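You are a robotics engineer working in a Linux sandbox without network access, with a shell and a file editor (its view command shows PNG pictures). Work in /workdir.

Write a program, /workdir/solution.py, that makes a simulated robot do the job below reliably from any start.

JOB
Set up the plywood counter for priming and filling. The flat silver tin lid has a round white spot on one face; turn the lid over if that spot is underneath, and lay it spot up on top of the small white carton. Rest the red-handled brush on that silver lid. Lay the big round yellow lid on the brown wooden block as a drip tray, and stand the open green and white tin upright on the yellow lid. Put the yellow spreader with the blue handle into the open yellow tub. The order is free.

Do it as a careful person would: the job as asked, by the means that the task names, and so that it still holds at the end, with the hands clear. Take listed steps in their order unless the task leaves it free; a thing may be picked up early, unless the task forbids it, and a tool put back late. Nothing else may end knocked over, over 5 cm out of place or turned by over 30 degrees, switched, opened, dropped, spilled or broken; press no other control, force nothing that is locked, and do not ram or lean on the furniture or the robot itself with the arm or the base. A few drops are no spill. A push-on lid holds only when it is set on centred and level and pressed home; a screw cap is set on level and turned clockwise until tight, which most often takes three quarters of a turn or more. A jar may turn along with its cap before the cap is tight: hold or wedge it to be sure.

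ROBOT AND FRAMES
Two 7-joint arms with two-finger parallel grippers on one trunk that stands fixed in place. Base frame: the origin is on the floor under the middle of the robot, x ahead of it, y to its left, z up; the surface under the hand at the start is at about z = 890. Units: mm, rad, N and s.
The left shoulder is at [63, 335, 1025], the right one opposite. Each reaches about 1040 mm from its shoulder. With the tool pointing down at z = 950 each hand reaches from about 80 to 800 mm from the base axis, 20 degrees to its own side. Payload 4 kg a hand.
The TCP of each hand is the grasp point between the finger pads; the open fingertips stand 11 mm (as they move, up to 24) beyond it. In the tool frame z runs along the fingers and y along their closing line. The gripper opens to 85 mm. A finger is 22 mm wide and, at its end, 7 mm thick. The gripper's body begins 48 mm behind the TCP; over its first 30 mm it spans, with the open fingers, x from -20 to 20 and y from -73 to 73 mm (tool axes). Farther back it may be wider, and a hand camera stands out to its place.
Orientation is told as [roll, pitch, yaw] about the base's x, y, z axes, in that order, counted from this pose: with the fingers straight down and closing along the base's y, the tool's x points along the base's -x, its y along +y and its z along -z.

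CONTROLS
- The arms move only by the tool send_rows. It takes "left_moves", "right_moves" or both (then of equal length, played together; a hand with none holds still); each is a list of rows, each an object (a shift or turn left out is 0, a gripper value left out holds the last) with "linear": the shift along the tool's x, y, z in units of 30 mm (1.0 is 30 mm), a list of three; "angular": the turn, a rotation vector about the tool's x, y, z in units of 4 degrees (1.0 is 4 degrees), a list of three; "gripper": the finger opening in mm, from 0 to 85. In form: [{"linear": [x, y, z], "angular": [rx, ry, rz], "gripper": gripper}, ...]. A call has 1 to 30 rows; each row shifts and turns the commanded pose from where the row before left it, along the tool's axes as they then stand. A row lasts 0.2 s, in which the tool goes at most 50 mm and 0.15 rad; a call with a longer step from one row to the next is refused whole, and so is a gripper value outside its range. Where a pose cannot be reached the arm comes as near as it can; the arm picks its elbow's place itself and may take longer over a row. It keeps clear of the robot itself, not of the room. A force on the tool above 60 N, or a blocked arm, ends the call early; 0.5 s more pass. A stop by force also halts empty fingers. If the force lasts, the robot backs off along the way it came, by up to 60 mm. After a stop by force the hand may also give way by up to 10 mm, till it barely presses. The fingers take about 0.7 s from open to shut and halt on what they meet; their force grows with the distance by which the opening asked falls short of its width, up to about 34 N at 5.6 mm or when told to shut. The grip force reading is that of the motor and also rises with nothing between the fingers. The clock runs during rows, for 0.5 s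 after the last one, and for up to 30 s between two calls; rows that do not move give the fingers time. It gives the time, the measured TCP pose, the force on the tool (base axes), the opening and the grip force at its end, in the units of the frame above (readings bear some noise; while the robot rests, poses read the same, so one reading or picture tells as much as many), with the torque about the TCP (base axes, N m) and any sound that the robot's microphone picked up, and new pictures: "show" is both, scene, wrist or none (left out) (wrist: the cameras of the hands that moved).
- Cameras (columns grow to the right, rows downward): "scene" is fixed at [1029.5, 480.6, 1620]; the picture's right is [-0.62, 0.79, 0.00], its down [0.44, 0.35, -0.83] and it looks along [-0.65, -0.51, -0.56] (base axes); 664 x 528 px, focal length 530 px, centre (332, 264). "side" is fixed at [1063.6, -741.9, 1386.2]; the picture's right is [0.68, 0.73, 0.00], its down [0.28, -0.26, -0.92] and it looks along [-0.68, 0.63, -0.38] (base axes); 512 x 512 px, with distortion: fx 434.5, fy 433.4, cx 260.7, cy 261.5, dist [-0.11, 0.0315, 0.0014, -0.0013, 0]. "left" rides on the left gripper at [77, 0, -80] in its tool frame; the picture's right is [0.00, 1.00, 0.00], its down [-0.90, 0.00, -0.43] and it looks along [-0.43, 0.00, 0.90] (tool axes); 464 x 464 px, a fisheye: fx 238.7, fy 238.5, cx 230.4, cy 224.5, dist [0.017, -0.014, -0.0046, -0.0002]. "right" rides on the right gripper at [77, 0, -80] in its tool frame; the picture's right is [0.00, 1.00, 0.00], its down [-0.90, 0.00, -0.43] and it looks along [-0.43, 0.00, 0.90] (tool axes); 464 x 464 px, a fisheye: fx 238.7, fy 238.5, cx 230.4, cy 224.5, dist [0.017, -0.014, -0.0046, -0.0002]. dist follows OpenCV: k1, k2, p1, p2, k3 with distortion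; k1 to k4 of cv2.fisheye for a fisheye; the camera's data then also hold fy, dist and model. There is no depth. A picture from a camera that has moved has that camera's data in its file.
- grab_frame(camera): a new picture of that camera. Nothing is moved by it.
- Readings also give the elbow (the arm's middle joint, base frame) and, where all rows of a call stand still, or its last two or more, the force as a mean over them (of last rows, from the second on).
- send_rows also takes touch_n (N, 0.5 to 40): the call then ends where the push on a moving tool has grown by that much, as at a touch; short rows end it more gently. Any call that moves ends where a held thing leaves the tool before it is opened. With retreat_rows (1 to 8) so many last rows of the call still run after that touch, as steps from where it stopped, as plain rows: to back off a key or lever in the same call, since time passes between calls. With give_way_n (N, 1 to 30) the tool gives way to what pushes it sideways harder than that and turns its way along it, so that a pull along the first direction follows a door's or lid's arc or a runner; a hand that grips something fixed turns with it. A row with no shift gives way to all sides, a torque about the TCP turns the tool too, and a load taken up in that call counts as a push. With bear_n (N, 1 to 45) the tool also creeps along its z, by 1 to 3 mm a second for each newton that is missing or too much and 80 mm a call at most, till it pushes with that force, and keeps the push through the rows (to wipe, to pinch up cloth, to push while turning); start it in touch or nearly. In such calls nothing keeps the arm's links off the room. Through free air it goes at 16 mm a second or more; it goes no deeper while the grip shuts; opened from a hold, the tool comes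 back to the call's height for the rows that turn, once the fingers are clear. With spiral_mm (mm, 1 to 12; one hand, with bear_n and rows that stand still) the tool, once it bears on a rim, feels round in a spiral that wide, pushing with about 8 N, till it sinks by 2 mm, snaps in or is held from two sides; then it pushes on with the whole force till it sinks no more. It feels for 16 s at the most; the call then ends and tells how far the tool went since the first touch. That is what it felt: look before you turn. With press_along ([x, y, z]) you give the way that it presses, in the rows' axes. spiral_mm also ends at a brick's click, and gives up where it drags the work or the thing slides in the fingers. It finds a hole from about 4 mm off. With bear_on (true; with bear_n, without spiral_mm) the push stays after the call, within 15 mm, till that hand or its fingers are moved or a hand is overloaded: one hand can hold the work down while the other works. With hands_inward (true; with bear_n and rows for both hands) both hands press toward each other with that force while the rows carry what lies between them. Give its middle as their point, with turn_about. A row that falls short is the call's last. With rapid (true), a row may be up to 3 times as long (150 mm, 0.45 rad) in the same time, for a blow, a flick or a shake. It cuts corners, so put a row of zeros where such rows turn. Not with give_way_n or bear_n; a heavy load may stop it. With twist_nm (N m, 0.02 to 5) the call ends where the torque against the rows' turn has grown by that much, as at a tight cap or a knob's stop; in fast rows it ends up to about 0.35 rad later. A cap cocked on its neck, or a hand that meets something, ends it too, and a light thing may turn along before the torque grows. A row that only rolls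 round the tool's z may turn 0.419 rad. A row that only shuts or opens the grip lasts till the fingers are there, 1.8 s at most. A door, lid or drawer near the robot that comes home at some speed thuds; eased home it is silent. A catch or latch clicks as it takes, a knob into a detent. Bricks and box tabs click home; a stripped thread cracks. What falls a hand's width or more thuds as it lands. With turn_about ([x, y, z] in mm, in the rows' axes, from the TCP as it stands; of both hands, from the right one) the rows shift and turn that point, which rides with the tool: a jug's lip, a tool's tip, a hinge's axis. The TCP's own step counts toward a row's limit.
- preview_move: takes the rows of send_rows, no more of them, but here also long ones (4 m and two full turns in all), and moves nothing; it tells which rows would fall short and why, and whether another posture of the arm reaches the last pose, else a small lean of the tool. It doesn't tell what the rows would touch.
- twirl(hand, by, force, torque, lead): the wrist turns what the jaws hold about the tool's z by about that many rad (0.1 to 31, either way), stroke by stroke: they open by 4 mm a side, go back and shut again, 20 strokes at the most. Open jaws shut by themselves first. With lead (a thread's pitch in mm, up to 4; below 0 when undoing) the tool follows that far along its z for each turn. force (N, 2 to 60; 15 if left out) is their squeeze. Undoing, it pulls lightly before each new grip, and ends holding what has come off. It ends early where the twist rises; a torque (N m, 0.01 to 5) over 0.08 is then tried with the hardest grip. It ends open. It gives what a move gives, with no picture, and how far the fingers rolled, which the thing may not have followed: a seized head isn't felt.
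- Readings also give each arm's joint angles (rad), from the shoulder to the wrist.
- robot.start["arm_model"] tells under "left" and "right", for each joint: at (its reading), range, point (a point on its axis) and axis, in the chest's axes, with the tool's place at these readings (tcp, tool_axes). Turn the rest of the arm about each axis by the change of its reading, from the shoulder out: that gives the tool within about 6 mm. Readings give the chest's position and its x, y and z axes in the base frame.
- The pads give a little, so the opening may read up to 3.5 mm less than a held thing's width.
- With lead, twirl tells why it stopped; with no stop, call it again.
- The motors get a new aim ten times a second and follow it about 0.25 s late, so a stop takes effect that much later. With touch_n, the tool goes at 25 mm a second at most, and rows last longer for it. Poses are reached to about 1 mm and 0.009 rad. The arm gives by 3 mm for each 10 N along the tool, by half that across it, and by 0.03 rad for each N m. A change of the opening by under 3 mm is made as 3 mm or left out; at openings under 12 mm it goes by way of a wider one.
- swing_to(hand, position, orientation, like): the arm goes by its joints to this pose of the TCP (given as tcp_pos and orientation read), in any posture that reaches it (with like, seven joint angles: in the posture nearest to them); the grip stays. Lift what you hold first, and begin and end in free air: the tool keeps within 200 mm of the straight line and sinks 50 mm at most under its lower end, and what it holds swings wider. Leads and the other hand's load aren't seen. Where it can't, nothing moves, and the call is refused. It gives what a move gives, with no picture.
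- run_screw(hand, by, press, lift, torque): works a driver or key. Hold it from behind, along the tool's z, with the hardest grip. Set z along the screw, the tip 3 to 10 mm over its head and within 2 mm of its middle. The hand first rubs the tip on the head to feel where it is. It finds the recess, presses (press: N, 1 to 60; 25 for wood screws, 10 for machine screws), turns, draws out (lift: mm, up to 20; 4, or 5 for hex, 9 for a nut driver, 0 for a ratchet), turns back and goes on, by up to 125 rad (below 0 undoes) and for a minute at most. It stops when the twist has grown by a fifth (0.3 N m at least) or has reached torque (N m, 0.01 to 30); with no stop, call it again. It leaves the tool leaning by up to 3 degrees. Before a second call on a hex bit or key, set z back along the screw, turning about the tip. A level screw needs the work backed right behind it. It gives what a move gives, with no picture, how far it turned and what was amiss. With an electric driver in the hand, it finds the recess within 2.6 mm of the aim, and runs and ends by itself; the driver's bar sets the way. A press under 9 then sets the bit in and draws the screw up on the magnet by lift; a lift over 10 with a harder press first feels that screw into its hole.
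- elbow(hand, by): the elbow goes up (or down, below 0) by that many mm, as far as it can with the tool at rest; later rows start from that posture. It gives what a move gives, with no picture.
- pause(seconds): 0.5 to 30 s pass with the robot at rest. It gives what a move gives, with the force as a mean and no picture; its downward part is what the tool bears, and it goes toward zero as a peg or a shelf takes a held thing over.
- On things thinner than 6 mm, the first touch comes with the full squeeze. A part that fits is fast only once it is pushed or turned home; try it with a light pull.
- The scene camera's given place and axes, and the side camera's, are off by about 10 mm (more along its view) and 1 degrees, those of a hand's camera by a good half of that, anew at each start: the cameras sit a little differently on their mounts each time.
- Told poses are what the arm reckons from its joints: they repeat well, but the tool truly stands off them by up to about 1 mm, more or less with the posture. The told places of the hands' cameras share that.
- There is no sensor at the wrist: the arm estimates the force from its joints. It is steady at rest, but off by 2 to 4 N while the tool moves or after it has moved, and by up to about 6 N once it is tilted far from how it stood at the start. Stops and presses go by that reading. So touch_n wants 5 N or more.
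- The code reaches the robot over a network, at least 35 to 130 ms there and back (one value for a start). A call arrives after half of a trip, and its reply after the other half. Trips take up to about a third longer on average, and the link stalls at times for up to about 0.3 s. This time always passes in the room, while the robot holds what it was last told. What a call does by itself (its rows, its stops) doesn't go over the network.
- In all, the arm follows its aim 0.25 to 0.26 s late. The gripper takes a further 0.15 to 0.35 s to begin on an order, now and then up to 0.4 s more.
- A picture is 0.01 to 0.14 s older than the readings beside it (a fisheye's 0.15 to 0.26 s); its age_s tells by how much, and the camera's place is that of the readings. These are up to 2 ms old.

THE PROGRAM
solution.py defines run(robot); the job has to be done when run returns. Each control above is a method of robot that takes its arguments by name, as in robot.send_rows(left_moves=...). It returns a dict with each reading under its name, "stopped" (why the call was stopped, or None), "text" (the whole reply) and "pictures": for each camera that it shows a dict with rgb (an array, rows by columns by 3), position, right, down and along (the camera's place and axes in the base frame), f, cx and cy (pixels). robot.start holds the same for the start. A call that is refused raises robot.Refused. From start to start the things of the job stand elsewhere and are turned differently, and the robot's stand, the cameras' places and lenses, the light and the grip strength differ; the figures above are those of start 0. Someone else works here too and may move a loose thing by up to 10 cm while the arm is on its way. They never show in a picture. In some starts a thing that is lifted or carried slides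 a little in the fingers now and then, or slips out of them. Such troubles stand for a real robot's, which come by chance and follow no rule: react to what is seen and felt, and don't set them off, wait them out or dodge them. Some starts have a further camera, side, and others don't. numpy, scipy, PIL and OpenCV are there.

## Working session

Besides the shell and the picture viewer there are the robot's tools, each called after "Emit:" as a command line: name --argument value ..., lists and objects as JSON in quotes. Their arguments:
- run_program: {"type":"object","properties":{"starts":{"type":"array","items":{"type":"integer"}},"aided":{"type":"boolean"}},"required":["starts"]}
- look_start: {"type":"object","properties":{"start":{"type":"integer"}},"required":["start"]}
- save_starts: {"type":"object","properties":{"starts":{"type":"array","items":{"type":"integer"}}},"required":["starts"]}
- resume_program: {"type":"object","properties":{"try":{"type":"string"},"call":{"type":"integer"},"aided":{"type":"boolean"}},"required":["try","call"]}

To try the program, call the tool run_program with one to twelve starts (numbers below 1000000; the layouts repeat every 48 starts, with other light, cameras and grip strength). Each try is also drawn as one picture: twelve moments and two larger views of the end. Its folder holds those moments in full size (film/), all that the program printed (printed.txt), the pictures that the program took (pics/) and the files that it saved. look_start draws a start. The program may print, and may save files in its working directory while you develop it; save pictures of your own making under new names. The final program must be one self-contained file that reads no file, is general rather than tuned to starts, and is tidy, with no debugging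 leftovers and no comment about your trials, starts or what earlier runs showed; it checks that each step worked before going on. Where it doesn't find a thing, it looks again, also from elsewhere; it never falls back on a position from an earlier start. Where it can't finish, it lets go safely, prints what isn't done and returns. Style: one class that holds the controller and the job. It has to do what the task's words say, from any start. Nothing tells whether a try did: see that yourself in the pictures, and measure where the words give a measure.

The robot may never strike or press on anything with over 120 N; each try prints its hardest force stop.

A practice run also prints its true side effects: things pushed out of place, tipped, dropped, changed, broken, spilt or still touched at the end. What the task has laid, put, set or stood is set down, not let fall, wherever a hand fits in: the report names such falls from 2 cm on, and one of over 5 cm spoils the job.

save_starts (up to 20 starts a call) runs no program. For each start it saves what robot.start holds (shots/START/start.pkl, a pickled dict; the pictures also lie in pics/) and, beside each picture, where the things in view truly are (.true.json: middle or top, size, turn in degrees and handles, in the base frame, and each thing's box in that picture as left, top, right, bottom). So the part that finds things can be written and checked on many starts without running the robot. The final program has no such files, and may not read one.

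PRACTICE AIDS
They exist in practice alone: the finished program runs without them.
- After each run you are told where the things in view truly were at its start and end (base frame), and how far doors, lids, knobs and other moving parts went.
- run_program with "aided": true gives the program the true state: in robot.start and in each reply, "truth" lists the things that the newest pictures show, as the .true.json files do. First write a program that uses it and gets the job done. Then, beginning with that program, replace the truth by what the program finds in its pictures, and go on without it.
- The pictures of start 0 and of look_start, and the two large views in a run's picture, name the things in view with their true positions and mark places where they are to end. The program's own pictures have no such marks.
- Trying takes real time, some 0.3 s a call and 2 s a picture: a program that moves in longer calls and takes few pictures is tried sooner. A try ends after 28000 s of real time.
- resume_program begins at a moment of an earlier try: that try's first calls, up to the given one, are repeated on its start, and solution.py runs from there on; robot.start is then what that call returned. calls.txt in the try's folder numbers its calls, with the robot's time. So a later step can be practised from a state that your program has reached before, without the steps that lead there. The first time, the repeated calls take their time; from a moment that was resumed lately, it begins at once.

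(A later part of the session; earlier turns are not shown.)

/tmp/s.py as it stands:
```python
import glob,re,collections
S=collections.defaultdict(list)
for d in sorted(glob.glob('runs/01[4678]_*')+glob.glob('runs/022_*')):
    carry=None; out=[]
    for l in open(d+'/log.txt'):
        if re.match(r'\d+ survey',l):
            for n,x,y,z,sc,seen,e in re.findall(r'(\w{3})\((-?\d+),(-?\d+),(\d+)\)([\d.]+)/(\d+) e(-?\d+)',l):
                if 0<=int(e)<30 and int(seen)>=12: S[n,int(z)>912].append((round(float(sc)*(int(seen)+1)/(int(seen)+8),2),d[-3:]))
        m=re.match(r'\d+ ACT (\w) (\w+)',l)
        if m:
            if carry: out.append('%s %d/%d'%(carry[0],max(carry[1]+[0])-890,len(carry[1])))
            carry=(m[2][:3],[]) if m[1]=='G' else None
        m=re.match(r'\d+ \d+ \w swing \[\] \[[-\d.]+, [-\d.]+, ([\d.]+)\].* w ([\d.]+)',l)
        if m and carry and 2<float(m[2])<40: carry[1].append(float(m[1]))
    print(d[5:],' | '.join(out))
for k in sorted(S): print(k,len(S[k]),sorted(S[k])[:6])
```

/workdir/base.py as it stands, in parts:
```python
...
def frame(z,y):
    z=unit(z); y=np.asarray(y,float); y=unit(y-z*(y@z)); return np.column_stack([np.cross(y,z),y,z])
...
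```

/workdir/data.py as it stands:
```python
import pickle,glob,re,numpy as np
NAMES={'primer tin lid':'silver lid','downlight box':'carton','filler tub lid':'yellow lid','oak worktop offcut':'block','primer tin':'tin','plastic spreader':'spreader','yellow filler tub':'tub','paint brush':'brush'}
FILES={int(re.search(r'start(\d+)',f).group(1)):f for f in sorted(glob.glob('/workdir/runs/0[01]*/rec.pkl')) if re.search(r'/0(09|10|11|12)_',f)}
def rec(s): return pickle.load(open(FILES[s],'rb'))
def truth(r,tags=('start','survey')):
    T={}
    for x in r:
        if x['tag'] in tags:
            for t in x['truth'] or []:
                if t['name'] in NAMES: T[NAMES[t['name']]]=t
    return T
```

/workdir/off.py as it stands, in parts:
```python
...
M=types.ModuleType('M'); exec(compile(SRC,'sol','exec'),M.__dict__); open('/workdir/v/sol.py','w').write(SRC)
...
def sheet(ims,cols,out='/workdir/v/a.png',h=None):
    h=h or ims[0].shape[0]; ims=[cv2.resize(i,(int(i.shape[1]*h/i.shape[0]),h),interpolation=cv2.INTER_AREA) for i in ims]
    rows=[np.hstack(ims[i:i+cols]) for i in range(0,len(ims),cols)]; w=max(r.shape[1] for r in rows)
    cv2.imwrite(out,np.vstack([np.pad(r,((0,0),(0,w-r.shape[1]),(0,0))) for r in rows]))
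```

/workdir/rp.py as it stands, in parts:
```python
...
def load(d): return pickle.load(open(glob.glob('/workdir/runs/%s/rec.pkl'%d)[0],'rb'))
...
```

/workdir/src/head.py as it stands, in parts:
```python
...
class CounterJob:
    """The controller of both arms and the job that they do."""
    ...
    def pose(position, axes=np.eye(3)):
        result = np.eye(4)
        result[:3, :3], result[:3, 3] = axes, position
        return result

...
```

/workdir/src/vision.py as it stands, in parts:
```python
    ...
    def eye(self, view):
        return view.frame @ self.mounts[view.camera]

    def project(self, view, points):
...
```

View /workdir/runs/034_start301/film.png

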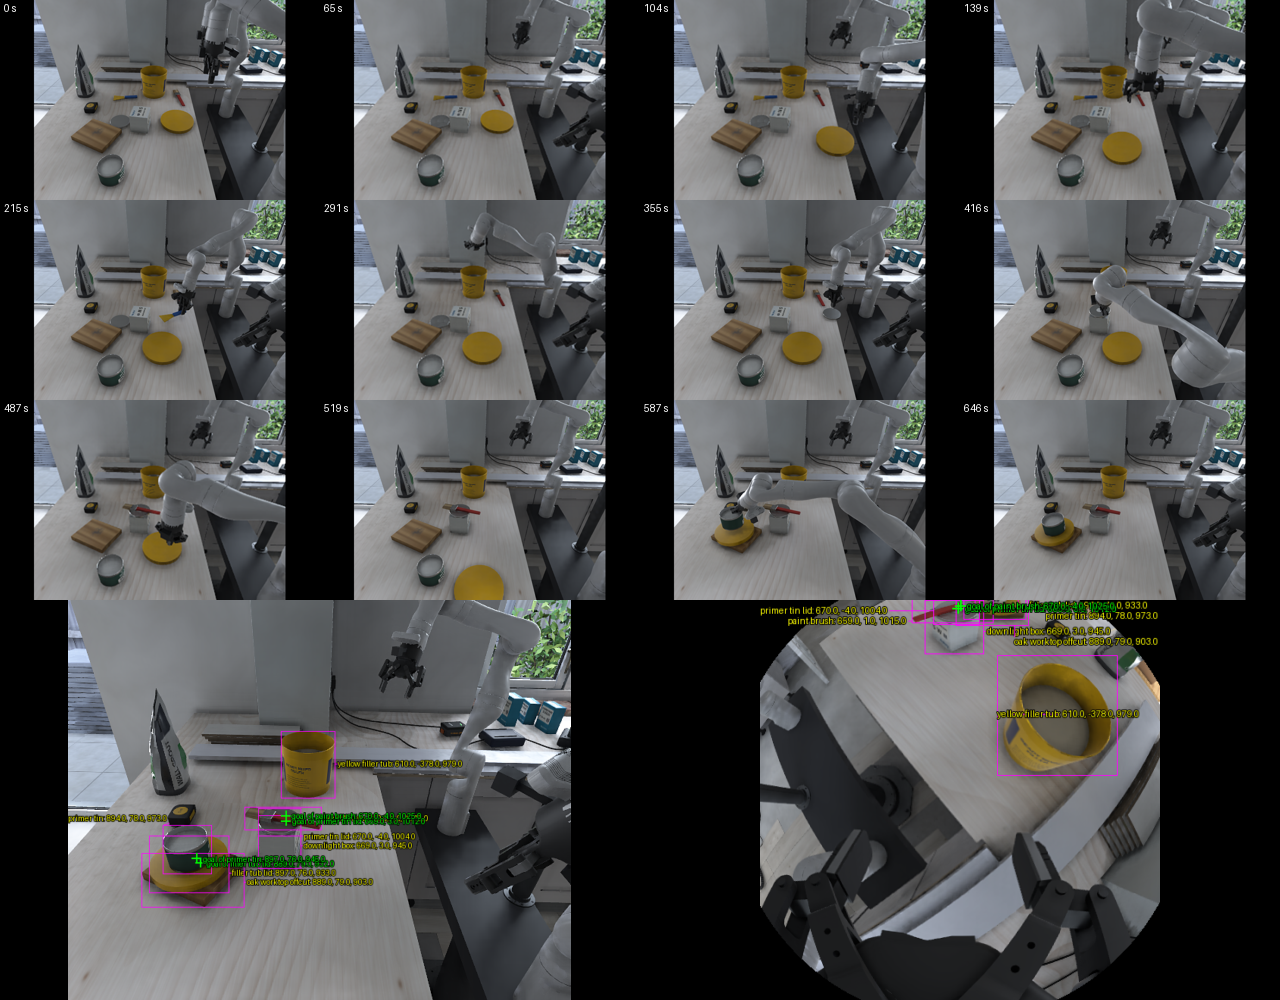

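```bash
cd /workdir && ls runs/034_start288/pics | head -8; ls runs/034_start288/pics | wc -l; ls runs/034_start288/pics | tail -6; cat runs/034_start288/pics/$(ls runs/034_start288/pics | grep json | tail -1); echo; sed -n 1,6p runs/034_start288/calls.txt; sed -n 280,290p runs/034_start288/calls.txt; cat off.py; df -h . | tail -1
```

```text
000_left.json
000_left.png
000_right.json
000_right.png
000_scene.json
000_scene.png
000_side.json
000_side.png
236
391_right.json
391_right.png
393_scene.json
393_scene.png
394_side.json
394_side.png
{"position": [117.4, 788.6, 1433.8], "right": [-0.9102, -0.4141, 0.0], "down": [-0.1968, 0.4325, -0.8799], "along": [0.3643, -0.8009, -0.4752], "f": 557.0, "cx": 260.7, "cy": 261.5, "fy": 555.7, "dist": [-0.11, 0.0315, 0.0014, -0.0013, 0], "model": "radial", "age_s": 0.113}
1 1.1 s pause
2 1.2 s grab_frame
3 5.7 s swing_to
4 6.8 s pause
5 7.0 s grab_frame
6 11.9 s swing_to
280 450.5 s grab_frame
281 450.6 s grab_frame
282 450.8 s grab_frame
283 452.3 s send_rows
284 455.3 s send_rows
285 456.8 s send_rows
286 463.0 s send_rows
287 464.1 s pause
288 464.2 s grab_frame
289 464.3 s grab_frame
290 464.5 s grab_frame
"""offline helpers: build the class from src and rebuild views from records"""
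import data,numpy as np,cv2,types,time
from types import SimpleNamespace
import os
SRC=''.join(open('/workdir/src/%s.py'%n).read()+('\n' if n=='head' else '') for n in ('head','motion','vision','watch','job') if os.path.exists('/workdir/src/%s.py'%n))
M=types.ModuleType('M'); exec(compile(SRC,'sol','exec'),M.__dict__); open('/workdir/v/sol.py','w').write(SRC)
np.set_printoptions(precision=2,suppress=True,linewidth=200)
def job(r,cams=None):
    st={**r[0]['now'],'pictures':{x['camera']:0 for x in r if cams is None or x['camera'] in cams}}
    return M.CounterJob(SimpleNamespace(start=st,Refused=ValueError))
def views(j,r,tags=('survey',)):
    out=[]
    for x in r:
        if x['tag'] in tags and x['camera'] in j.mounts: j.now=x['now']; out.append(j.make_view(x['camera'],x['pic']))
    return out
PAL=np.array([(0,0,0),(140,80,20),(255,220,0),(255,0,0),(0,0,255),(0,160,0),(200,180,150),(255,255,255),(40,40,40),(0,0,0)],np.uint8)
def draw(j,v,poses,labels=False,z=1):
    im=(np.einsum('khw,kc->hwc',np.array(list(v.masks.values())),PAL.astype(np.float32)).clip(0,255).astype(np.uint8) if labels else v.rgb)[...,::-1].copy(); im[v.free==0]=im[v.free==0]//2+np.array([60,0,60],np.uint8)
    im=cv2.resize(im,None,fx=z,fy=z,interpolation=cv2.INTER_CUBIC)
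    for n,p in poses.items():
        e=j.edges(n,p,v,1.5)
        for q,m in zip(j.project(v,j.apply(p,e.points)),e.match): cv2.circle(im,tuple(((q+.5)*z).astype(int).tolist()),1,(0,int(255*m),int(255*(1-m))),-1)
    return im
def sheet(ims,cols,out='/workdir/v/a.png',h=None):
    h=h or ims[0].shape[0]; ims=[cv2.resize(i,(int(i.shape[1]*h/i.shape[0]),h),interpolation=cv2.INTER_AREA) for i in ims]
    rows=[np.hstack(ims[i:i+cols]) for i in range(0,len(ims),cols)]; w=max(r.shape[1] for r in rows)
    cv2.imwrite(out,np.vstack([np.pad(r,((0,0),(0,w-r.shape[1]),(0,0))) for r in rows]))
/dev/vda        252G  9.2G   73G  12% /
```

```bash
cd /workdir && cat > chk.py <<'EOF'
"""chk.py start:x,y ... (in run 0NN): top-down crops of the carton's top from the nearest hand-camera pictures; works without rec.pkl"""
import sys,glob,json,cv2,numpy as np
from off import M,sheet
from types import SimpleNamespace
run=sys.argv[1]; ims=[]
j=M.CounterJob.__new__(M.CounterJob); j.mounts={'c':np.eye(4)}
for a in sys.argv[2:]:
    s,xy=a.split(':'); c=np.array([*map(float,xy.split(',')),1009]); L=[]
    for f in sorted(glob.glob('runs/%s_start%s/pics/*.json'%(run,s))):
        p=json.load(open(f)); v=SimpleNamespace(camera='c',frame=j.pose(p['position'],np.column_stack([p[k] for k in ('right','down','along')])),focal=np.array([p['f'],p.get('fy',p['f'])]),centre=np.array([p['cx'],p['cy']]),dist=np.array(p.get('dist',np.zeros(5))),fisheye=p.get('model')=='fisheye')
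        q=j.project(v,c[None])[0]; d=np.linalg.norm(v.frame[:3,3]-c); n=int(f.split('/')[-1][:3])
        if v.fisheye and np.linalg.norm(q-v.centre)<200 and q[1]<330: L.append((n,d,f,v))
    near=sorted(sorted([l for l in L if l[1]<330],key=lambda l:l[1])[:6],key=lambda l:l[0])[-4:]
    while len(near)<4: near.append(near[-1])
    for n,d,f,v in near:
        g=np.stack(np.mgrid[-110:110:1.4,-110:110:1.4],-1); P=c+np.dstack([g,np.zeros(g.shape[:2])])
        im=cv2.remap(cv2.imread(f[:-4]+'png'),j.project(v,P).astype(np.float32),None,cv2.INTER_LINEAR)
        cv2.putText(im,'%s #%d'%(s,n),(2,12),0,.45,(0,255,0)); ims.append(im)
sheet(ims,8)
EOF
python chk.py 034 288:390,318 289:474,218 290:425,295 291:496,234 292:445,204 295:471,329 296:733,144 297:461,220 299:513,355 300:451,236 301:669,3 302:434,226
```

```text
(no output)
```

View /workdir/v/a.png

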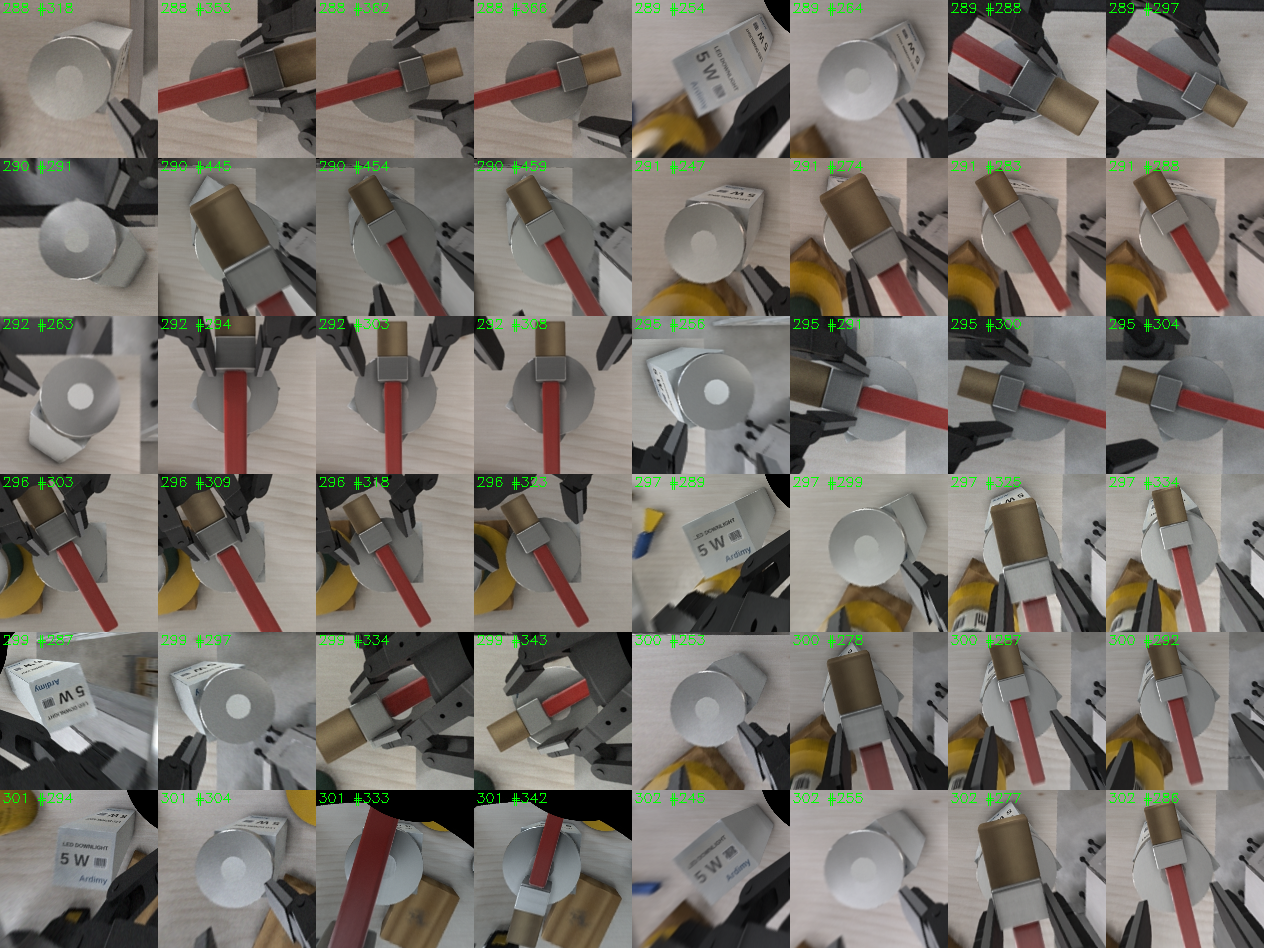

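```bash
cd /workdir && grep -n "look" runs/034_start296/log.txt | cut -d' ' -f1 | tr '\n' ' '; python rp.py 4 110 034_start296:241:sil 034_start296:260:sil
```

```text
14:36 20:45 29:58 43:75 50:85 57:96 71:113 77:122 86:135 101:153 107:162 113:172 119:181 125:191 131:200 137:210 156:232 163:242 177:260 191:277 193:283 199:292 
```

View /workdir/v/a.png

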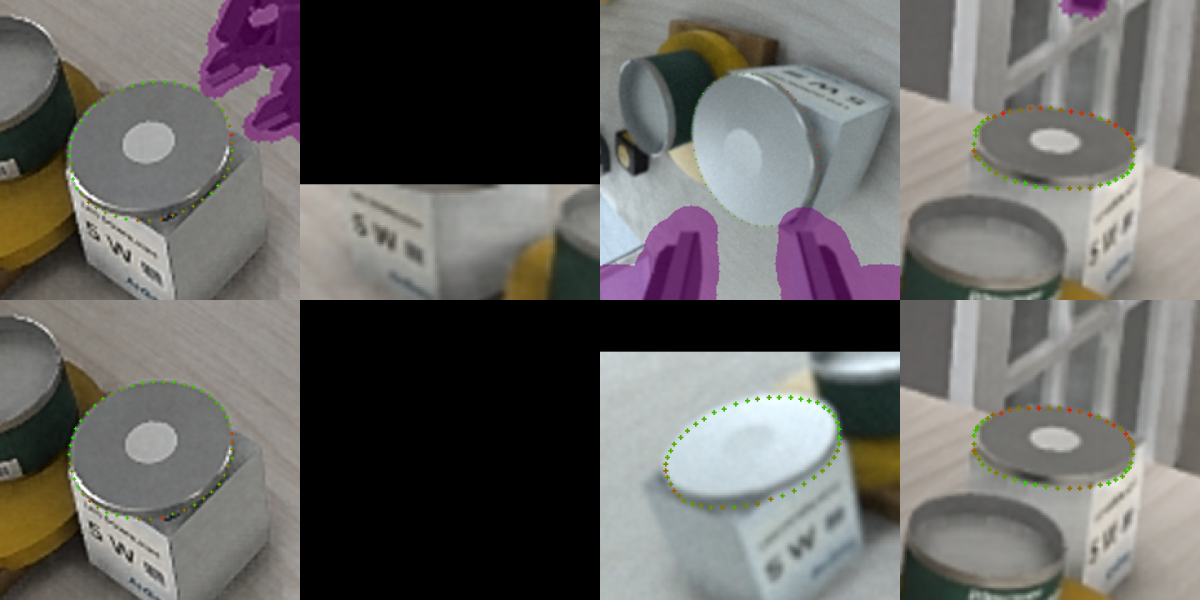

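```bash
cd /workdir; cmp solution.py runs/034_start288/solution.py
```

```text
(no output)
```

Emit:
run_program --starts '[303,305,307,310,312,315,317,318,319,320,321,322]'

```text
start 303: the program ran to its end; ended at 590 s after 399 calls; force stops 0; side effects: none; picture: runs/035_start303/film.png
truly, at the start (base frame, mm): primer tin lid middle [634.0, 189.0, 894.0], turned -142.0 degrees; downlight box middle [717.0, 84.0, 945.0], turned -142.0 degrees; filler tub lid middle [510.0, -50.0, 906.0], turned -90.0 degrees; oak worktop offcut middle [984.0, 121.0, 903.0], turned -5.0 degrees; primer tin middle [841.0, 344.0, 925.0], turned 52.0 degrees; plastic spreader middle [930.0, -84.0, 898.0], turned -100.0 degrees; yellow filler tub middle [731.0, -366.0, 979.0], turned 97.0 degrees; paint brush middle [494.0, -330.0, 896.0], turned -117.0 degrees
truly, at the end (base frame, mm): primer tin lid middle [723.0, 96.0, 1004.0], turned -173.0 degrees; downlight box middle [718.0, 84.0, 945.0], turned -142.0 degrees; filler tub lid middle [985.0, 123.0, 934.0], turned -115.0 degrees; oak worktop offcut middle [984.0, 121.0, 903.0], turned -5.0 degrees; primer tin middle [986.0, 119.0, 973.0], turned 67.0 degrees; yellow filler tub middle [731.0, -366.0, 979.0], turned 97.0 degrees; paint brush middle [728.0, 102.0, 1015.0], turned -119.0 degrees
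truly, parts that move: peninsula top drawer slides from 0 (shut) to 410 (open) mm: 0 at the start, 0 to 0 on the way, 0 at the end; peninsula middle drawer slides from 0 (shut) to 410 (open) mm: 0 at the start, 0 to 0 on the way, 0 at the end
| sye-r90@35 Gye-l20@60 Pye-l21@77 Gti-l35@99 Pti-l35@114 ssp-r40@138 Gsp-r80@159 STOP 165 stopped (right hand): the held thing left the tool; the commanded pose is now the measured one
LOST@165 | ssi-l90@204 Gsi-r20@229 Psi-r13@247 STOP 272 stopped in row 5 (right hand): the held thing left the tool; the commanded pose is now the measured 
Gbr-r58@268 LOST@273 | Gsp-r90@312 Psp-r55@326 Gbr-r58@348 Pbr-r58@361 | cpu 100

start 305: the program ran to its end; ended at 438 s after 303 calls; force stops 0; side effects: none; picture: runs/035_start305/film.png
truly, at the start (base frame, mm): primer tin lid middle [238.0, 244.0, 894.0], turned -178.0 degrees; downlight box middle [242.0, 110.0, 945.0], turned -178.0 degrees; filler tub lid middle [310.0, -100.0, 906.0], turned -90.0 degrees; oak worktop offcut middle [664.0, -11.0, 903.0], turned 8.0 degrees; primer tin middle [729.0, 295.0, 925.0], turned -65.0 degrees; plastic spreader middle [710.0, -323.0, 898.0], turned -87.0 degrees; yellow filler tub middle [542.0, -426.0, 979.0], turned -73.0 degrees; paint brush middle [320.0, -320.0, 896.0], turned -114.0 degrees
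truly, at the end (base frame, mm): primer tin lid middle [240.0, 102.0, 1004.0], turned -30.0 degrees; downlight box middle [242.0, 110.0, 945.0], turned -178.0 degrees; filler tub lid middle [667.0, -26.0, 933.0], turned -86.0 degrees; oak worktop offcut middle [664.0, -11.0, 903.0], turned 8.0 degrees; primer tin middle [662.0, -2.0, 973.0], turned -66.0 degrees; yellow filler tub middle [542.0, -426.0, 979.0], turned -73.0 degrees; paint brush middle [245.0, 107.0, 1015.0], turned -150.0 degrees
truly, parts that move: peninsula top drawer slides from 0 (shut) to 410 (open) mm: 0 at the start, 0 to 0 on the way, 0 at the end
| sye-r90@36 sye-l90@56 Gye-l0@81 Pye-l14@99 Gti-l80@119 Pti-l80@134 Gsp-r90@154 Psp-r55@170 ssi-l62@196 Gsi-l20@215 Psi-l13@231 Gbr-l58@249 Pbr-l58@264 | cpu 74

start 307: the program ran to its end; ended at 408 s after 282 calls; force stops 0; side effects: none; picture: runs/035_start307/film.png
truly, at the start (base frame, mm): primer tin lid middle [417.0, 55.0, 894.0], turned -23.0 degrees; downlight box middle [469.0, 178.0, 945.0], turned -23.0 degrees; filler tub lid middle [410.0, -100.0, 907.0], turned -90.0 degrees; oak worktop offcut middle [832.0, -20.0, 903.0], turned -6.0 degrees; primer tin middle [753.0, 187.0, 925.0], turned 114.0 degrees; plastic spreader middle [813.0, -353.0, 898.0], turned -36.0 degrees; yellow filler tub middle [567.0, -391.0, 979.0], turned -61.0 degrees; paint brush middle [338.0, -373.0, 896.0], turned 87.0 degrees
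truly, at the end (base frame, mm): primer tin lid middle [478.0, 178.0, 1004.0], turned 13.0 degrees; downlight box middle [470.0, 178.0, 945.0], turned -23.0 degrees; filler tub lid middle [838.0, -24.0, 929.0], turned -53.0 degrees; oak worktop offcut middle [832.0, -20.0, 903.0], turned -6.0 degrees; primer tin middle [814.0, -20.0, 971.0], turned 134.0 degrees; yellow filler tub middle [567.0, -391.0, 979.0], turned -61.0 degrees; paint brush middle [481.0, 171.0, 1015.0], turned 121.0 degrees
truly, parts that move: peninsula top drawer slides from 0 (shut) to 410 (open) mm: 0 at the start, 0 to 0 on the way, 0 at the end; peninsula middle drawer slides from 0 (shut) to 410 (open) mm: 0 at the start, 0 to 0 on the way, 0 at the end
| sye-l90@35 Gye-r20@61 Pye-r14@77 Gti-l58@100 Pti-l58@113 Gsp-r70@136 Psp-r75@153 ssi-r90@170 Gsi-r32@191 Psi-r13@208 Gbr-l70@230 Pbr-l70@244 | cpu 55

start 310: the program ran to its end; ended at 434 s after 306 calls; force stops 0; side effects: none; picture: runs/035_start310/film.png
truly, at the start (base frame, mm): primer tin lid middle [433.0, 397.0, 894.0], turned -115.0 degrees; downlight box middle [552.0, 343.0, 945.0], turned -114.0 degrees; filler tub lid middle [460.0, -50.0, 906.0], turned -90.0 degrees; oak worktop offcut middle [822.0, 90.0, 903.0], turned -7.0 degrees; primer tin middle [862.0, 280.0, 925.0], turned 7.0 degrees; plastic spreader middle [776.0, -181.0, 898.0], turned -117.0 degrees; yellow filler tub middle [551.0, -342.0, 979.0], turned -88.0 degrees; paint brush middle [384.0, -284.0, 896.0], turned -69.0 degrees
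truly, at the end (base frame, mm): primer tin lid middle [554.0, 347.0, 1004.0], turned 109.0 degrees; downlight box middle [552.0, 343.0, 945.0], turned -114.0 degrees; filler tub lid middle [826.0, 90.0, 933.0], turned -42.0 degrees; oak worktop offcut middle [822.0, 90.0, 903.0], turned -7.0 degrees; primer tin middle [825.0, 88.0, 973.0], turned -5.0 degrees; yellow filler tub middle [551.0, -342.0, 979.0], turned -88.0 degrees; paint brush middle [546.0, 344.0, 1015.0], turned 14.0 degrees
truly, parts that move: peninsula top drawer slides from 0 (shut) to 410 (open) mm: 0 at the start, 0 to 0 on the way, 0 at the end; peninsula middle drawer slides from 0 (shut) to 410 (open) mm: 0 at the start, 0 to 0 on the way, 0 at the end
| sye-r90@35 Gye-r20@57 Pye-r14@75 Gti-l58@98 Pti-l58@112 Gsp-r58@132 Psp-r58@148ASIDE Gsp-r80@168 Psp-r45@188 Gsi-l20@208 Psi-l13@230 Gbr-l58@251 Pbr-l58@267 | cpu 63

start 312: the program ran to its end; ended at 531 s after 368 calls; force stops 0; side effects: none; picture: runs/035_start312/film.png
truly, at the start (base frame, mm): primer tin lid middle [583.0, 219.0, 894.0], turned 40.0 degrees; downlight box middle [497.0, 321.0, 945.0], turned 40.0 degrees; filler tub lid middle [510.0, -50.0, 906.0], turned -90.0 degrees; oak worktop offcut middle [974.0, 106.0, 903.0], turned -147.0 degrees; primer tin middle [752.0, 203.0, 925.0], turned 62.0 degrees; plastic spreader middle [720.0, -130.0, 898.0], turned -132.0 degrees; yellow filler tub middle [852.0, -381.0, 979.0], turned 156.0 degrees; paint brush middle [504.0, -317.0, 896.0], turned 103.0 degrees
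truly, at the end (base frame, mm): primer tin lid middle [503.0, 328.0, 1004.0], turned 19.0 degrees; downlight box middle [498.0, 322.0, 945.0], turned 40.0 degrees; filler tub lid middle [973.0, 103.0, 933.0], turned -120.0 degrees; oak worktop offcut middle [974.0, 106.0, 903.0], turned -147.0 degrees; primer tin middle [973.0, 107.0, 973.0], turned 2.0 degrees; yellow filler tub middle [852.0, -381.0, 979.0], turned 156.0 degrees; paint brush middle [505.0, 333.0, 1015.0], turned -135.0 degrees
truly, parts that move: peninsula top drawer slides from 0 (shut) to 410 (open) mm: 0 at the start, 0 to 0 on the way, 0 at the end; peninsula middle drawer slides from 0 (shut) to 410 (open) mm: 0 at the start, 0 to 0 on the way, 0 at the end
| sye-r90@35 Gye-l20@59 Pye-l14@75 Gti-l35@97 Pti-l35@116 Gsp-r58@139!FAIL | [175 survey spreader moved 91 ] ssi-l90@183 Gsi-r20@209 Psi-r13@229 Gbr-r58@248 Pbr-r58@264 Gsp-r58@285 Psp-r58@295ASIDE Gsp-r80@315 Psp-r45@329 | cpu 87

start 315: the program ran to its end; ended at 550 s after 381 calls; force stops 0; side effects: none; picture: runs/035_start315/film.png
truly, at the start (base frame, mm): primer tin lid middle [766.0, 28.0, 911.0], turned 87.0 degrees; downlight box middle [631.0, 41.0, 945.0], turned 86.0 degrees; filler tub lid middle [460.0, -50.0, 906.0], turned -90.0 degrees; oak worktop offcut middle [896.0, 65.0, 903.0], turned -171.0 degrees; primer tin middle [730.0, 260.0, 925.0], turned -145.0 degrees; plastic spreader middle [812.0, -167.0, 898.0], turned 24.0 degrees; yellow filler tub middle [632.0, -339.0, 979.0], turned 88.0 degrees; paint brush middle [425.0, -321.0, 896.0], turned -85.0 degrees
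truly, at the end (base frame, mm): primer tin lid middle [632.0, 30.0, 1004.0], turned -164.0 degrees; downlight box middle [632.0, 39.0, 945.0], turned 86.0 degrees; filler tub lid middle [909.0, 69.0, 933.0], turned -85.0 degrees; oak worktop offcut middle [896.0, 65.0, 903.0], turned -171.0 degrees; primer tin middle [901.0, 67.0, 973.0], turned 145.0 degrees; yellow filler tub middle [632.0, -339.0, 979.0], turned 88.0 degrees; paint brush middle [636.0, 40.0, 1015.0], turned -105.0 degrees
truly, parts that move: peninsula top drawer slides from 0 (shut) to 410 (open) mm: 0 at the start, 0 to 0 on the way, 0 at the end
| nsi-l50@35 sye-r90@55 Gye-l32@81 Pye-l21@98 Gti-l45@121 Pti-l45@136!FAIL | Gsp-r80@187 Psp-r65@205 ssi-r50@221 ssi-r62@237 ssi-r75@253 Gsi-l32@279 Psi-l13@301 Gbr-r70@321 Pbr-r70@341 | cpu 98

start 317: the program ran to its end; ended at 474 s after 308 calls; force stops 0; side effects: none; picture: runs/035_start317/film.png
truly, at the start (base frame, mm): primer tin lid middle [590.0, 121.0, 894.0], turned 65.0 degrees; downlight box middle [469.0, 178.0, 945.0], turned 65.0 degrees; filler tub lid middle [510.0, -50.0, 906.0], turned -90.0 degrees; oak worktop offcut middle [821.0, 141.0, 903.0], turned -79.0 degrees; primer tin middle [593.0, 363.0, 925.0], turned 94.0 degrees; plastic spreader middle [718.0, -75.0, 898.0], turned 127.0 degrees; yellow filler tub middle [766.0, -341.0, 979.0], turned 60.0 degrees; paint brush middle [510.0, -217.0, 896.0], turned 14.0 degrees
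truly, at the end (base frame, mm): primer tin lid middle [468.0, 169.0, 1004.0], turned -166.0 degrees; downlight box middle [469.0, 178.0, 945.0], turned 65.0 degrees; filler tub lid middle [824.0, 144.0, 934.0], turned -44.0 degrees; oak worktop offcut middle [821.0, 141.0, 903.0], turned -79.0 degrees; primer tin middle [821.0, 142.0, 973.0], turned 80.0 degrees; yellow filler tub middle [766.0, -341.0, 979.0], turned 60.0 degrees; paint brush middle [475.0, 171.0, 1015.0], turned -165.0 degrees
truly, parts that move: peninsula top drawer slides from 0 (shut) to 410 (open) mm: 0 at the start, 0 to 0 on the way, 0 at the end; peninsula middle drawer slides from 0 (shut) to 410 (open) mm: 0 at the start, 0 to 0 on the way, 0 at the end
| sye-r90@35 Gye-r20@60 Pye-r14@76 Gti-l58@99 Pti-l58@110 Gsp-l58@130 Psp-l58@140ASIDE Gsp-r90@160 Psp-r55@174 ssi-l90@194 Gsi-l20@218 Psi-l13@236 Gbr-r80@256 Pbr-r80@270 | cpu 78

start 318: the program ran to its end; ended at 496 s after 328 calls; force stops 0; side effects: none; picture: runs/035_start318/film.png
truly, at the start (base frame, mm): primer tin lid middle [388.0, 226.0, 894.0], turned -90.0 degrees; downlight box middle [522.0, 227.0, 945.0], turned -90.0 degrees; filler tub lid middle [410.0, -50.0, 906.0], turned -90.0 degrees; oak worktop offcut middle [743.0, -26.0, 903.0], turned 2.0 degrees; primer tin middle [688.0, 169.0, 925.0], turned -32.0 degrees; plastic spreader middle [612.0, -170.0, 898.0], turned 0.0 degrees; yellow filler tub middle [645.0, -387.0, 979.0], turned 161.0 degrees; paint brush middle [384.0, -356.0, 896.0], turned 49.0 degrees
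truly, at the end (base frame, mm): primer tin lid middle [526.0, 215.0, 1004.0], turned -73.0 degrees; downlight box middle [523.0, 225.0, 945.0], turned -90.0 degrees; filler tub lid middle [748.0, -28.0, 933.0], turned -49.0 degrees; oak worktop offcut middle [743.0, -26.0, 903.0], turned 2.0 degrees; primer tin middle [725.0, -15.0, 973.0], turned -42.0 degrees; yellow filler tub middle [645.0, -387.0, 979.0], turned 161.0 degrees; paint brush middle [533.0, 220.0, 1015.0], turned -150.0 degrees
truly, parts that move: peninsula top drawer slides from 0 (shut) to 410 (open) mm: 0 at the start, 0 to 0 on the way, 0 at the end; peninsula middle drawer slides from 0 (shut) to 410 (open) mm: 0 at the start, 0 to 0 on the way, 0 at the end
| sye-r90@35 Gye-r20@59 Pye-r14@78 Gti-l70@104 Pti-l70@121 STOP 145 stopped in row 5 (right hand): the held thing left the tool; the commanded pose is now the measured 
Gsp-r80@141!FAIL | ssi-l90@183 Gsi-l20@200 Psi-l13@218 Gbr-r70@238 Pbr-r70@253 Gsp-r90@274 Psp-r55@290 | cpu 88

start 319: the program ran to its end; ended at 535 s after 350 calls; force stops 0; side effects: none; picture: runs/035_start319/film.png
truly, at the start (base frame, mm): primer tin lid middle [535.0, 58.0, 894.0], turned 9.0 degrees; downlight box middle [514.0, 190.0, 945.0], turned 9.0 degrees; filler tub lid middle [460.0, -100.0, 906.0], turned -90.0 degrees; oak worktop offcut middle [905.0, 86.0, 903.0], turned 96.0 degrees; primer tin middle [700.0, 138.0, 925.0], turned 74.0 degrees; plastic spreader middle [830.0, -131.0, 898.0], turned -115.0 degrees; yellow filler tub middle [749.0, -369.0, 979.0], turned 4.0 degrees; paint brush middle [461.0, -317.0, 896.0], turned -52.0 degrees
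truly, at the end (base frame, mm): primer tin lid middle [520.0, 180.0, 1004.0], turned -75.0 degrees; downlight box middle [515.0, 188.0, 945.0], turned 9.0 degrees; filler tub lid middle [911.0, 91.0, 933.0], turned -43.0 degrees; oak worktop offcut middle [905.0, 86.0, 903.0], turned 96.0 degrees; primer tin middle [907.0, 91.0, 973.0], turned 11.0 degrees; yellow filler tub middle [749.0, -369.0, 979.0], turned 4.0 degrees; paint brush middle [509.0, 180.0, 1015.0], turned 15.0 degrees
truly, parts that move: peninsula top drawer slides from 0 (shut) to 410 (open) mm: 0 at the start, 0 to 0 on the way, 0 at the end; peninsula middle drawer slides from 0 (shut) to 410 (open) mm: 0 at the start, 0 to 0 on the way, 0 at the end
| sye-r90@35 Gye-r20@56 Pye-r14@77 Gti-l45@100 Pti-l45@116!FAIL | Gsp-r45@160 Psp-r45@173ASIDE Gsp-r80@196 Psp-r45@211 ssi-l90@231 Gsi-l32@252 Psi-l13@276 Gbr-r70@295 Pbr-r70@311 | cpu 80

start 320: the program ran to its end; ended at 400 s after 290 calls; force stops 0; side effects: none; picture: runs/035_start320/film.png
truly, at the start (base frame, mm): primer tin lid middle [487.0, 180.0, 894.0], turned -49.0 degrees; downlight box middle [587.0, 267.0, 945.0], turned -49.0 degrees; filler tub lid middle [460.0, -100.0, 906.0], turned -90.0 degrees; oak worktop offcut middle [776.0, -5.0, 903.0], turned 44.0 degrees; primer tin middle [778.0, 246.0, 925.0], turned 98.0 degrees; plastic spreader middle [692.0, -219.0, 898.0], turned 150.0 degrees; yellow filler tub middle [708.0, -429.0, 979.0], turned -59.0 degrees; paint brush middle [425.0, -389.0, 896.0], turned 133.0 degrees
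truly, at the end (base frame, mm): primer tin lid middle [588.0, 265.0, 1004.0], turned -101.0 degrees; downlight box middle [587.0, 268.0, 945.0], turned -49.0 degrees; filler tub lid middle [789.0, -2.0, 933.0], turned -64.0 degrees; oak worktop offcut middle [776.0, -5.0, 903.0], turned 44.0 degrees; primer tin middle [762.0, -2.0, 973.0], turned 82.0 degrees; yellow filler tub middle [708.0, -429.0, 979.0], turned -59.0 degrees; paint brush middle [591.0, 269.0, 1015.0], turned -135.0 degrees
truly, parts that move: peninsula top drawer slides from 0 (shut) to 410 (open) mm: 0 at the start, 0 to 0 on the way, 0 at the end; peninsula middle drawer slides from 0 (shut) to 410 (open) mm: 0 at the start, 0 to 0 on the way, 0 at the end
| sye-r90@35 Gye-r20@61 Pye-r14@76 Gti-l58@97 Pti-l58@112 Gsp-r80@134 Psp-r45@152 ssi-l90@172 Gsi-l20@194 Psi-l13@215 Gbr-l58@237 Pbr-l58@252 | cpu 63

start 321: the program ran to its end; ended at 712 s after 452 calls; force stops 0; side effects: none; picture: runs/035_start321/film.png
truly, at the start (base frame, mm): primer tin lid middle [501.0, 303.0, 894.0], turned 169.0 degrees; downlight box middle [475.0, 172.0, 945.0], turned 169.0 degrees; filler tub lid middle [510.0, -100.0, 906.0], turned -90.0 degrees; oak worktop offcut middle [788.0, 62.0, 903.0], turned 83.0 degrees; primer tin middle [769.0, 292.0, 925.0], turned 128.0 degrees; plastic spreader middle [776.0, -178.0, 898.0], turned -167.0 degrees; yellow filler tub middle [702.0, -406.0, 979.0], turned 34.0 degrees; paint brush middle [465.0, -356.0, 896.0], turned 141.0 degrees
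truly, at the end (base frame, mm): primer tin lid middle [473.0, 160.0, 1004.0], turned 20.0 degrees; downlight box middle [475.0, 171.0, 945.0], turned 169.0 degrees; filler tub lid middle [793.0, 59.0, 933.0], turned -71.0 degrees; oak worktop offcut middle [788.0, 62.0, 903.0], turned 83.0 degrees; primer tin middle [792.0, 57.0, 973.0], turned 107.0 degrees; yellow filler tub middle [702.0, -406.0, 979.0], turned 34.0 degrees; paint brush middle [471.0, 153.0, 1015.0], turned 90.0 degrees
truly, parts that move: peninsula top drawer slides from 0 (shut) to 410 (open) mm: 0 at the start, 0 to 0 on the way, 0 at the end; peninsula middle drawer slides from 0 (shut) to 410 (open) mm: 0 at the start, 0 to 0 on the way, 0 at the end
| | sye-r90@67 Gye-r20@91 Pye-r14@108 Gti-l70@136 Pti-l70@149 Gsp-r58@169 STOP 174 stopped (right hand): the held thing left the tool; the commanded pose is now the measured one
LOST@174 | ssi-l90@213 Gsi-l20@235 Psi-l13@254 STOP 277 stopped in row 5 (right hand): the held thing left the tool; the commanded pose is now the measured 
Gbr-r70@273 LOST@278 | Gsp-r58@316 STOP 321 stopped (right hand): the held thing left the tool; the commanded pose is now the measured one
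LOST@321 | Gbr-r70@361 Pbr-r70@377 Gsp-r90@399 Psp-r55@413 | cpu 107

start 322: the program ran to its end; ended at 900 s after 557 calls; force stops 0; side effects: none; picture: runs/035_start322/film.png
truly, at the start (base frame, mm): primer tin lid middle [785.0, -10.0, 894.0], turned 10.0 degrees; downlight box middle [762.0, 122.0, 945.0], turned 10.0 degrees; filler tub lid middle [510.0, -100.0, 906.0], turned -90.0 degrees; oak worktop offcut middle [979.0, 94.0, 903.0], turned -174.0 degrees; primer tin middle [792.0, 294.0, 925.0], turned -63.0 degrees; plastic spreader middle [748.0, -153.0, 898.0], turned -133.0 degrees; yellow filler tub middle [849.0, -417.0, 979.0], turned -116.0 degrees; paint brush middle [510.0, -316.0, 896.0], turned -103.0 degrees
truly, at the end (base frame, mm): primer tin lid middle [762.0, 116.0, 1004.0], turned -71.0 degrees; downlight box middle [763.0, 121.0, 945.0], turned 10.0 degrees; filler tub lid middle [977.0, 93.0, 933.0], turned -29.0 degrees; oak worktop offcut middle [979.0, 94.0, 903.0], turned -174.0 degrees; primer tin middle [979.0, 93.0, 973.0], turned -77.0 degrees; yellow filler tub middle [849.0, -417.0, 979.0], turned -116.0 degrees; paint brush middle [774.0, 120.0, 1015.0], turned -150.0 degrees
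truly, parts that move: peninsula top drawer slides from 0 (shut) to 410 (open) mm: 0 at the start, 0 to 0 on the way, 0 at the end; peninsula middle drawer slides from 0 (shut) to 410 (open) mm: 0 at the start, 0 to 0 on the way, 0 at the end
| | sye-r90@67 Gye-r20@92 Pye-r14@115 Gti-l35@136 STOP 151 stopped in row 2 (left hand): the arm was blocked; the commanded pose is now the measured one
Pti-l35@156 STOP 182 stopped in row 5 (right hand): the held thing left the tool; the commanded pose is now the measured 
Gsp-r45@178!FAIL | ssi-r62@222 ssi-r75@238 Gsi-l20@265 Psi-l13@285 Gbr-r45@306 STOP 312 stopped (right hand): the held thing left the tool; the commanded pose is now the measured one
LOST@312 | STOP 355 stopped in row 5 (right hand): the held thing left the tool; the commanded pose is now the measured 
Gsp-r58@351!FAIL | Gbr-r58@394 Pbr-r58@408 Gsp-r58@428 Psp-r58@438ASIDE Gsp-r80@456 STOP 461 stopped (right hand): the held thing left the tool; the commanded pose is now the measured one
LOST@461 | Gsp-r90@500 Psp-r55@517 | cpu 182
```

```bash
cd /workdir; python chk.py 035 303:718,84 305:242,110 307:470,178 310:552,343 312:498,322 315:632,39 317:469,178 318:523,225 319:515,188 320:587,268 321:475,171 322:763,121
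```

```text
(no output)
```

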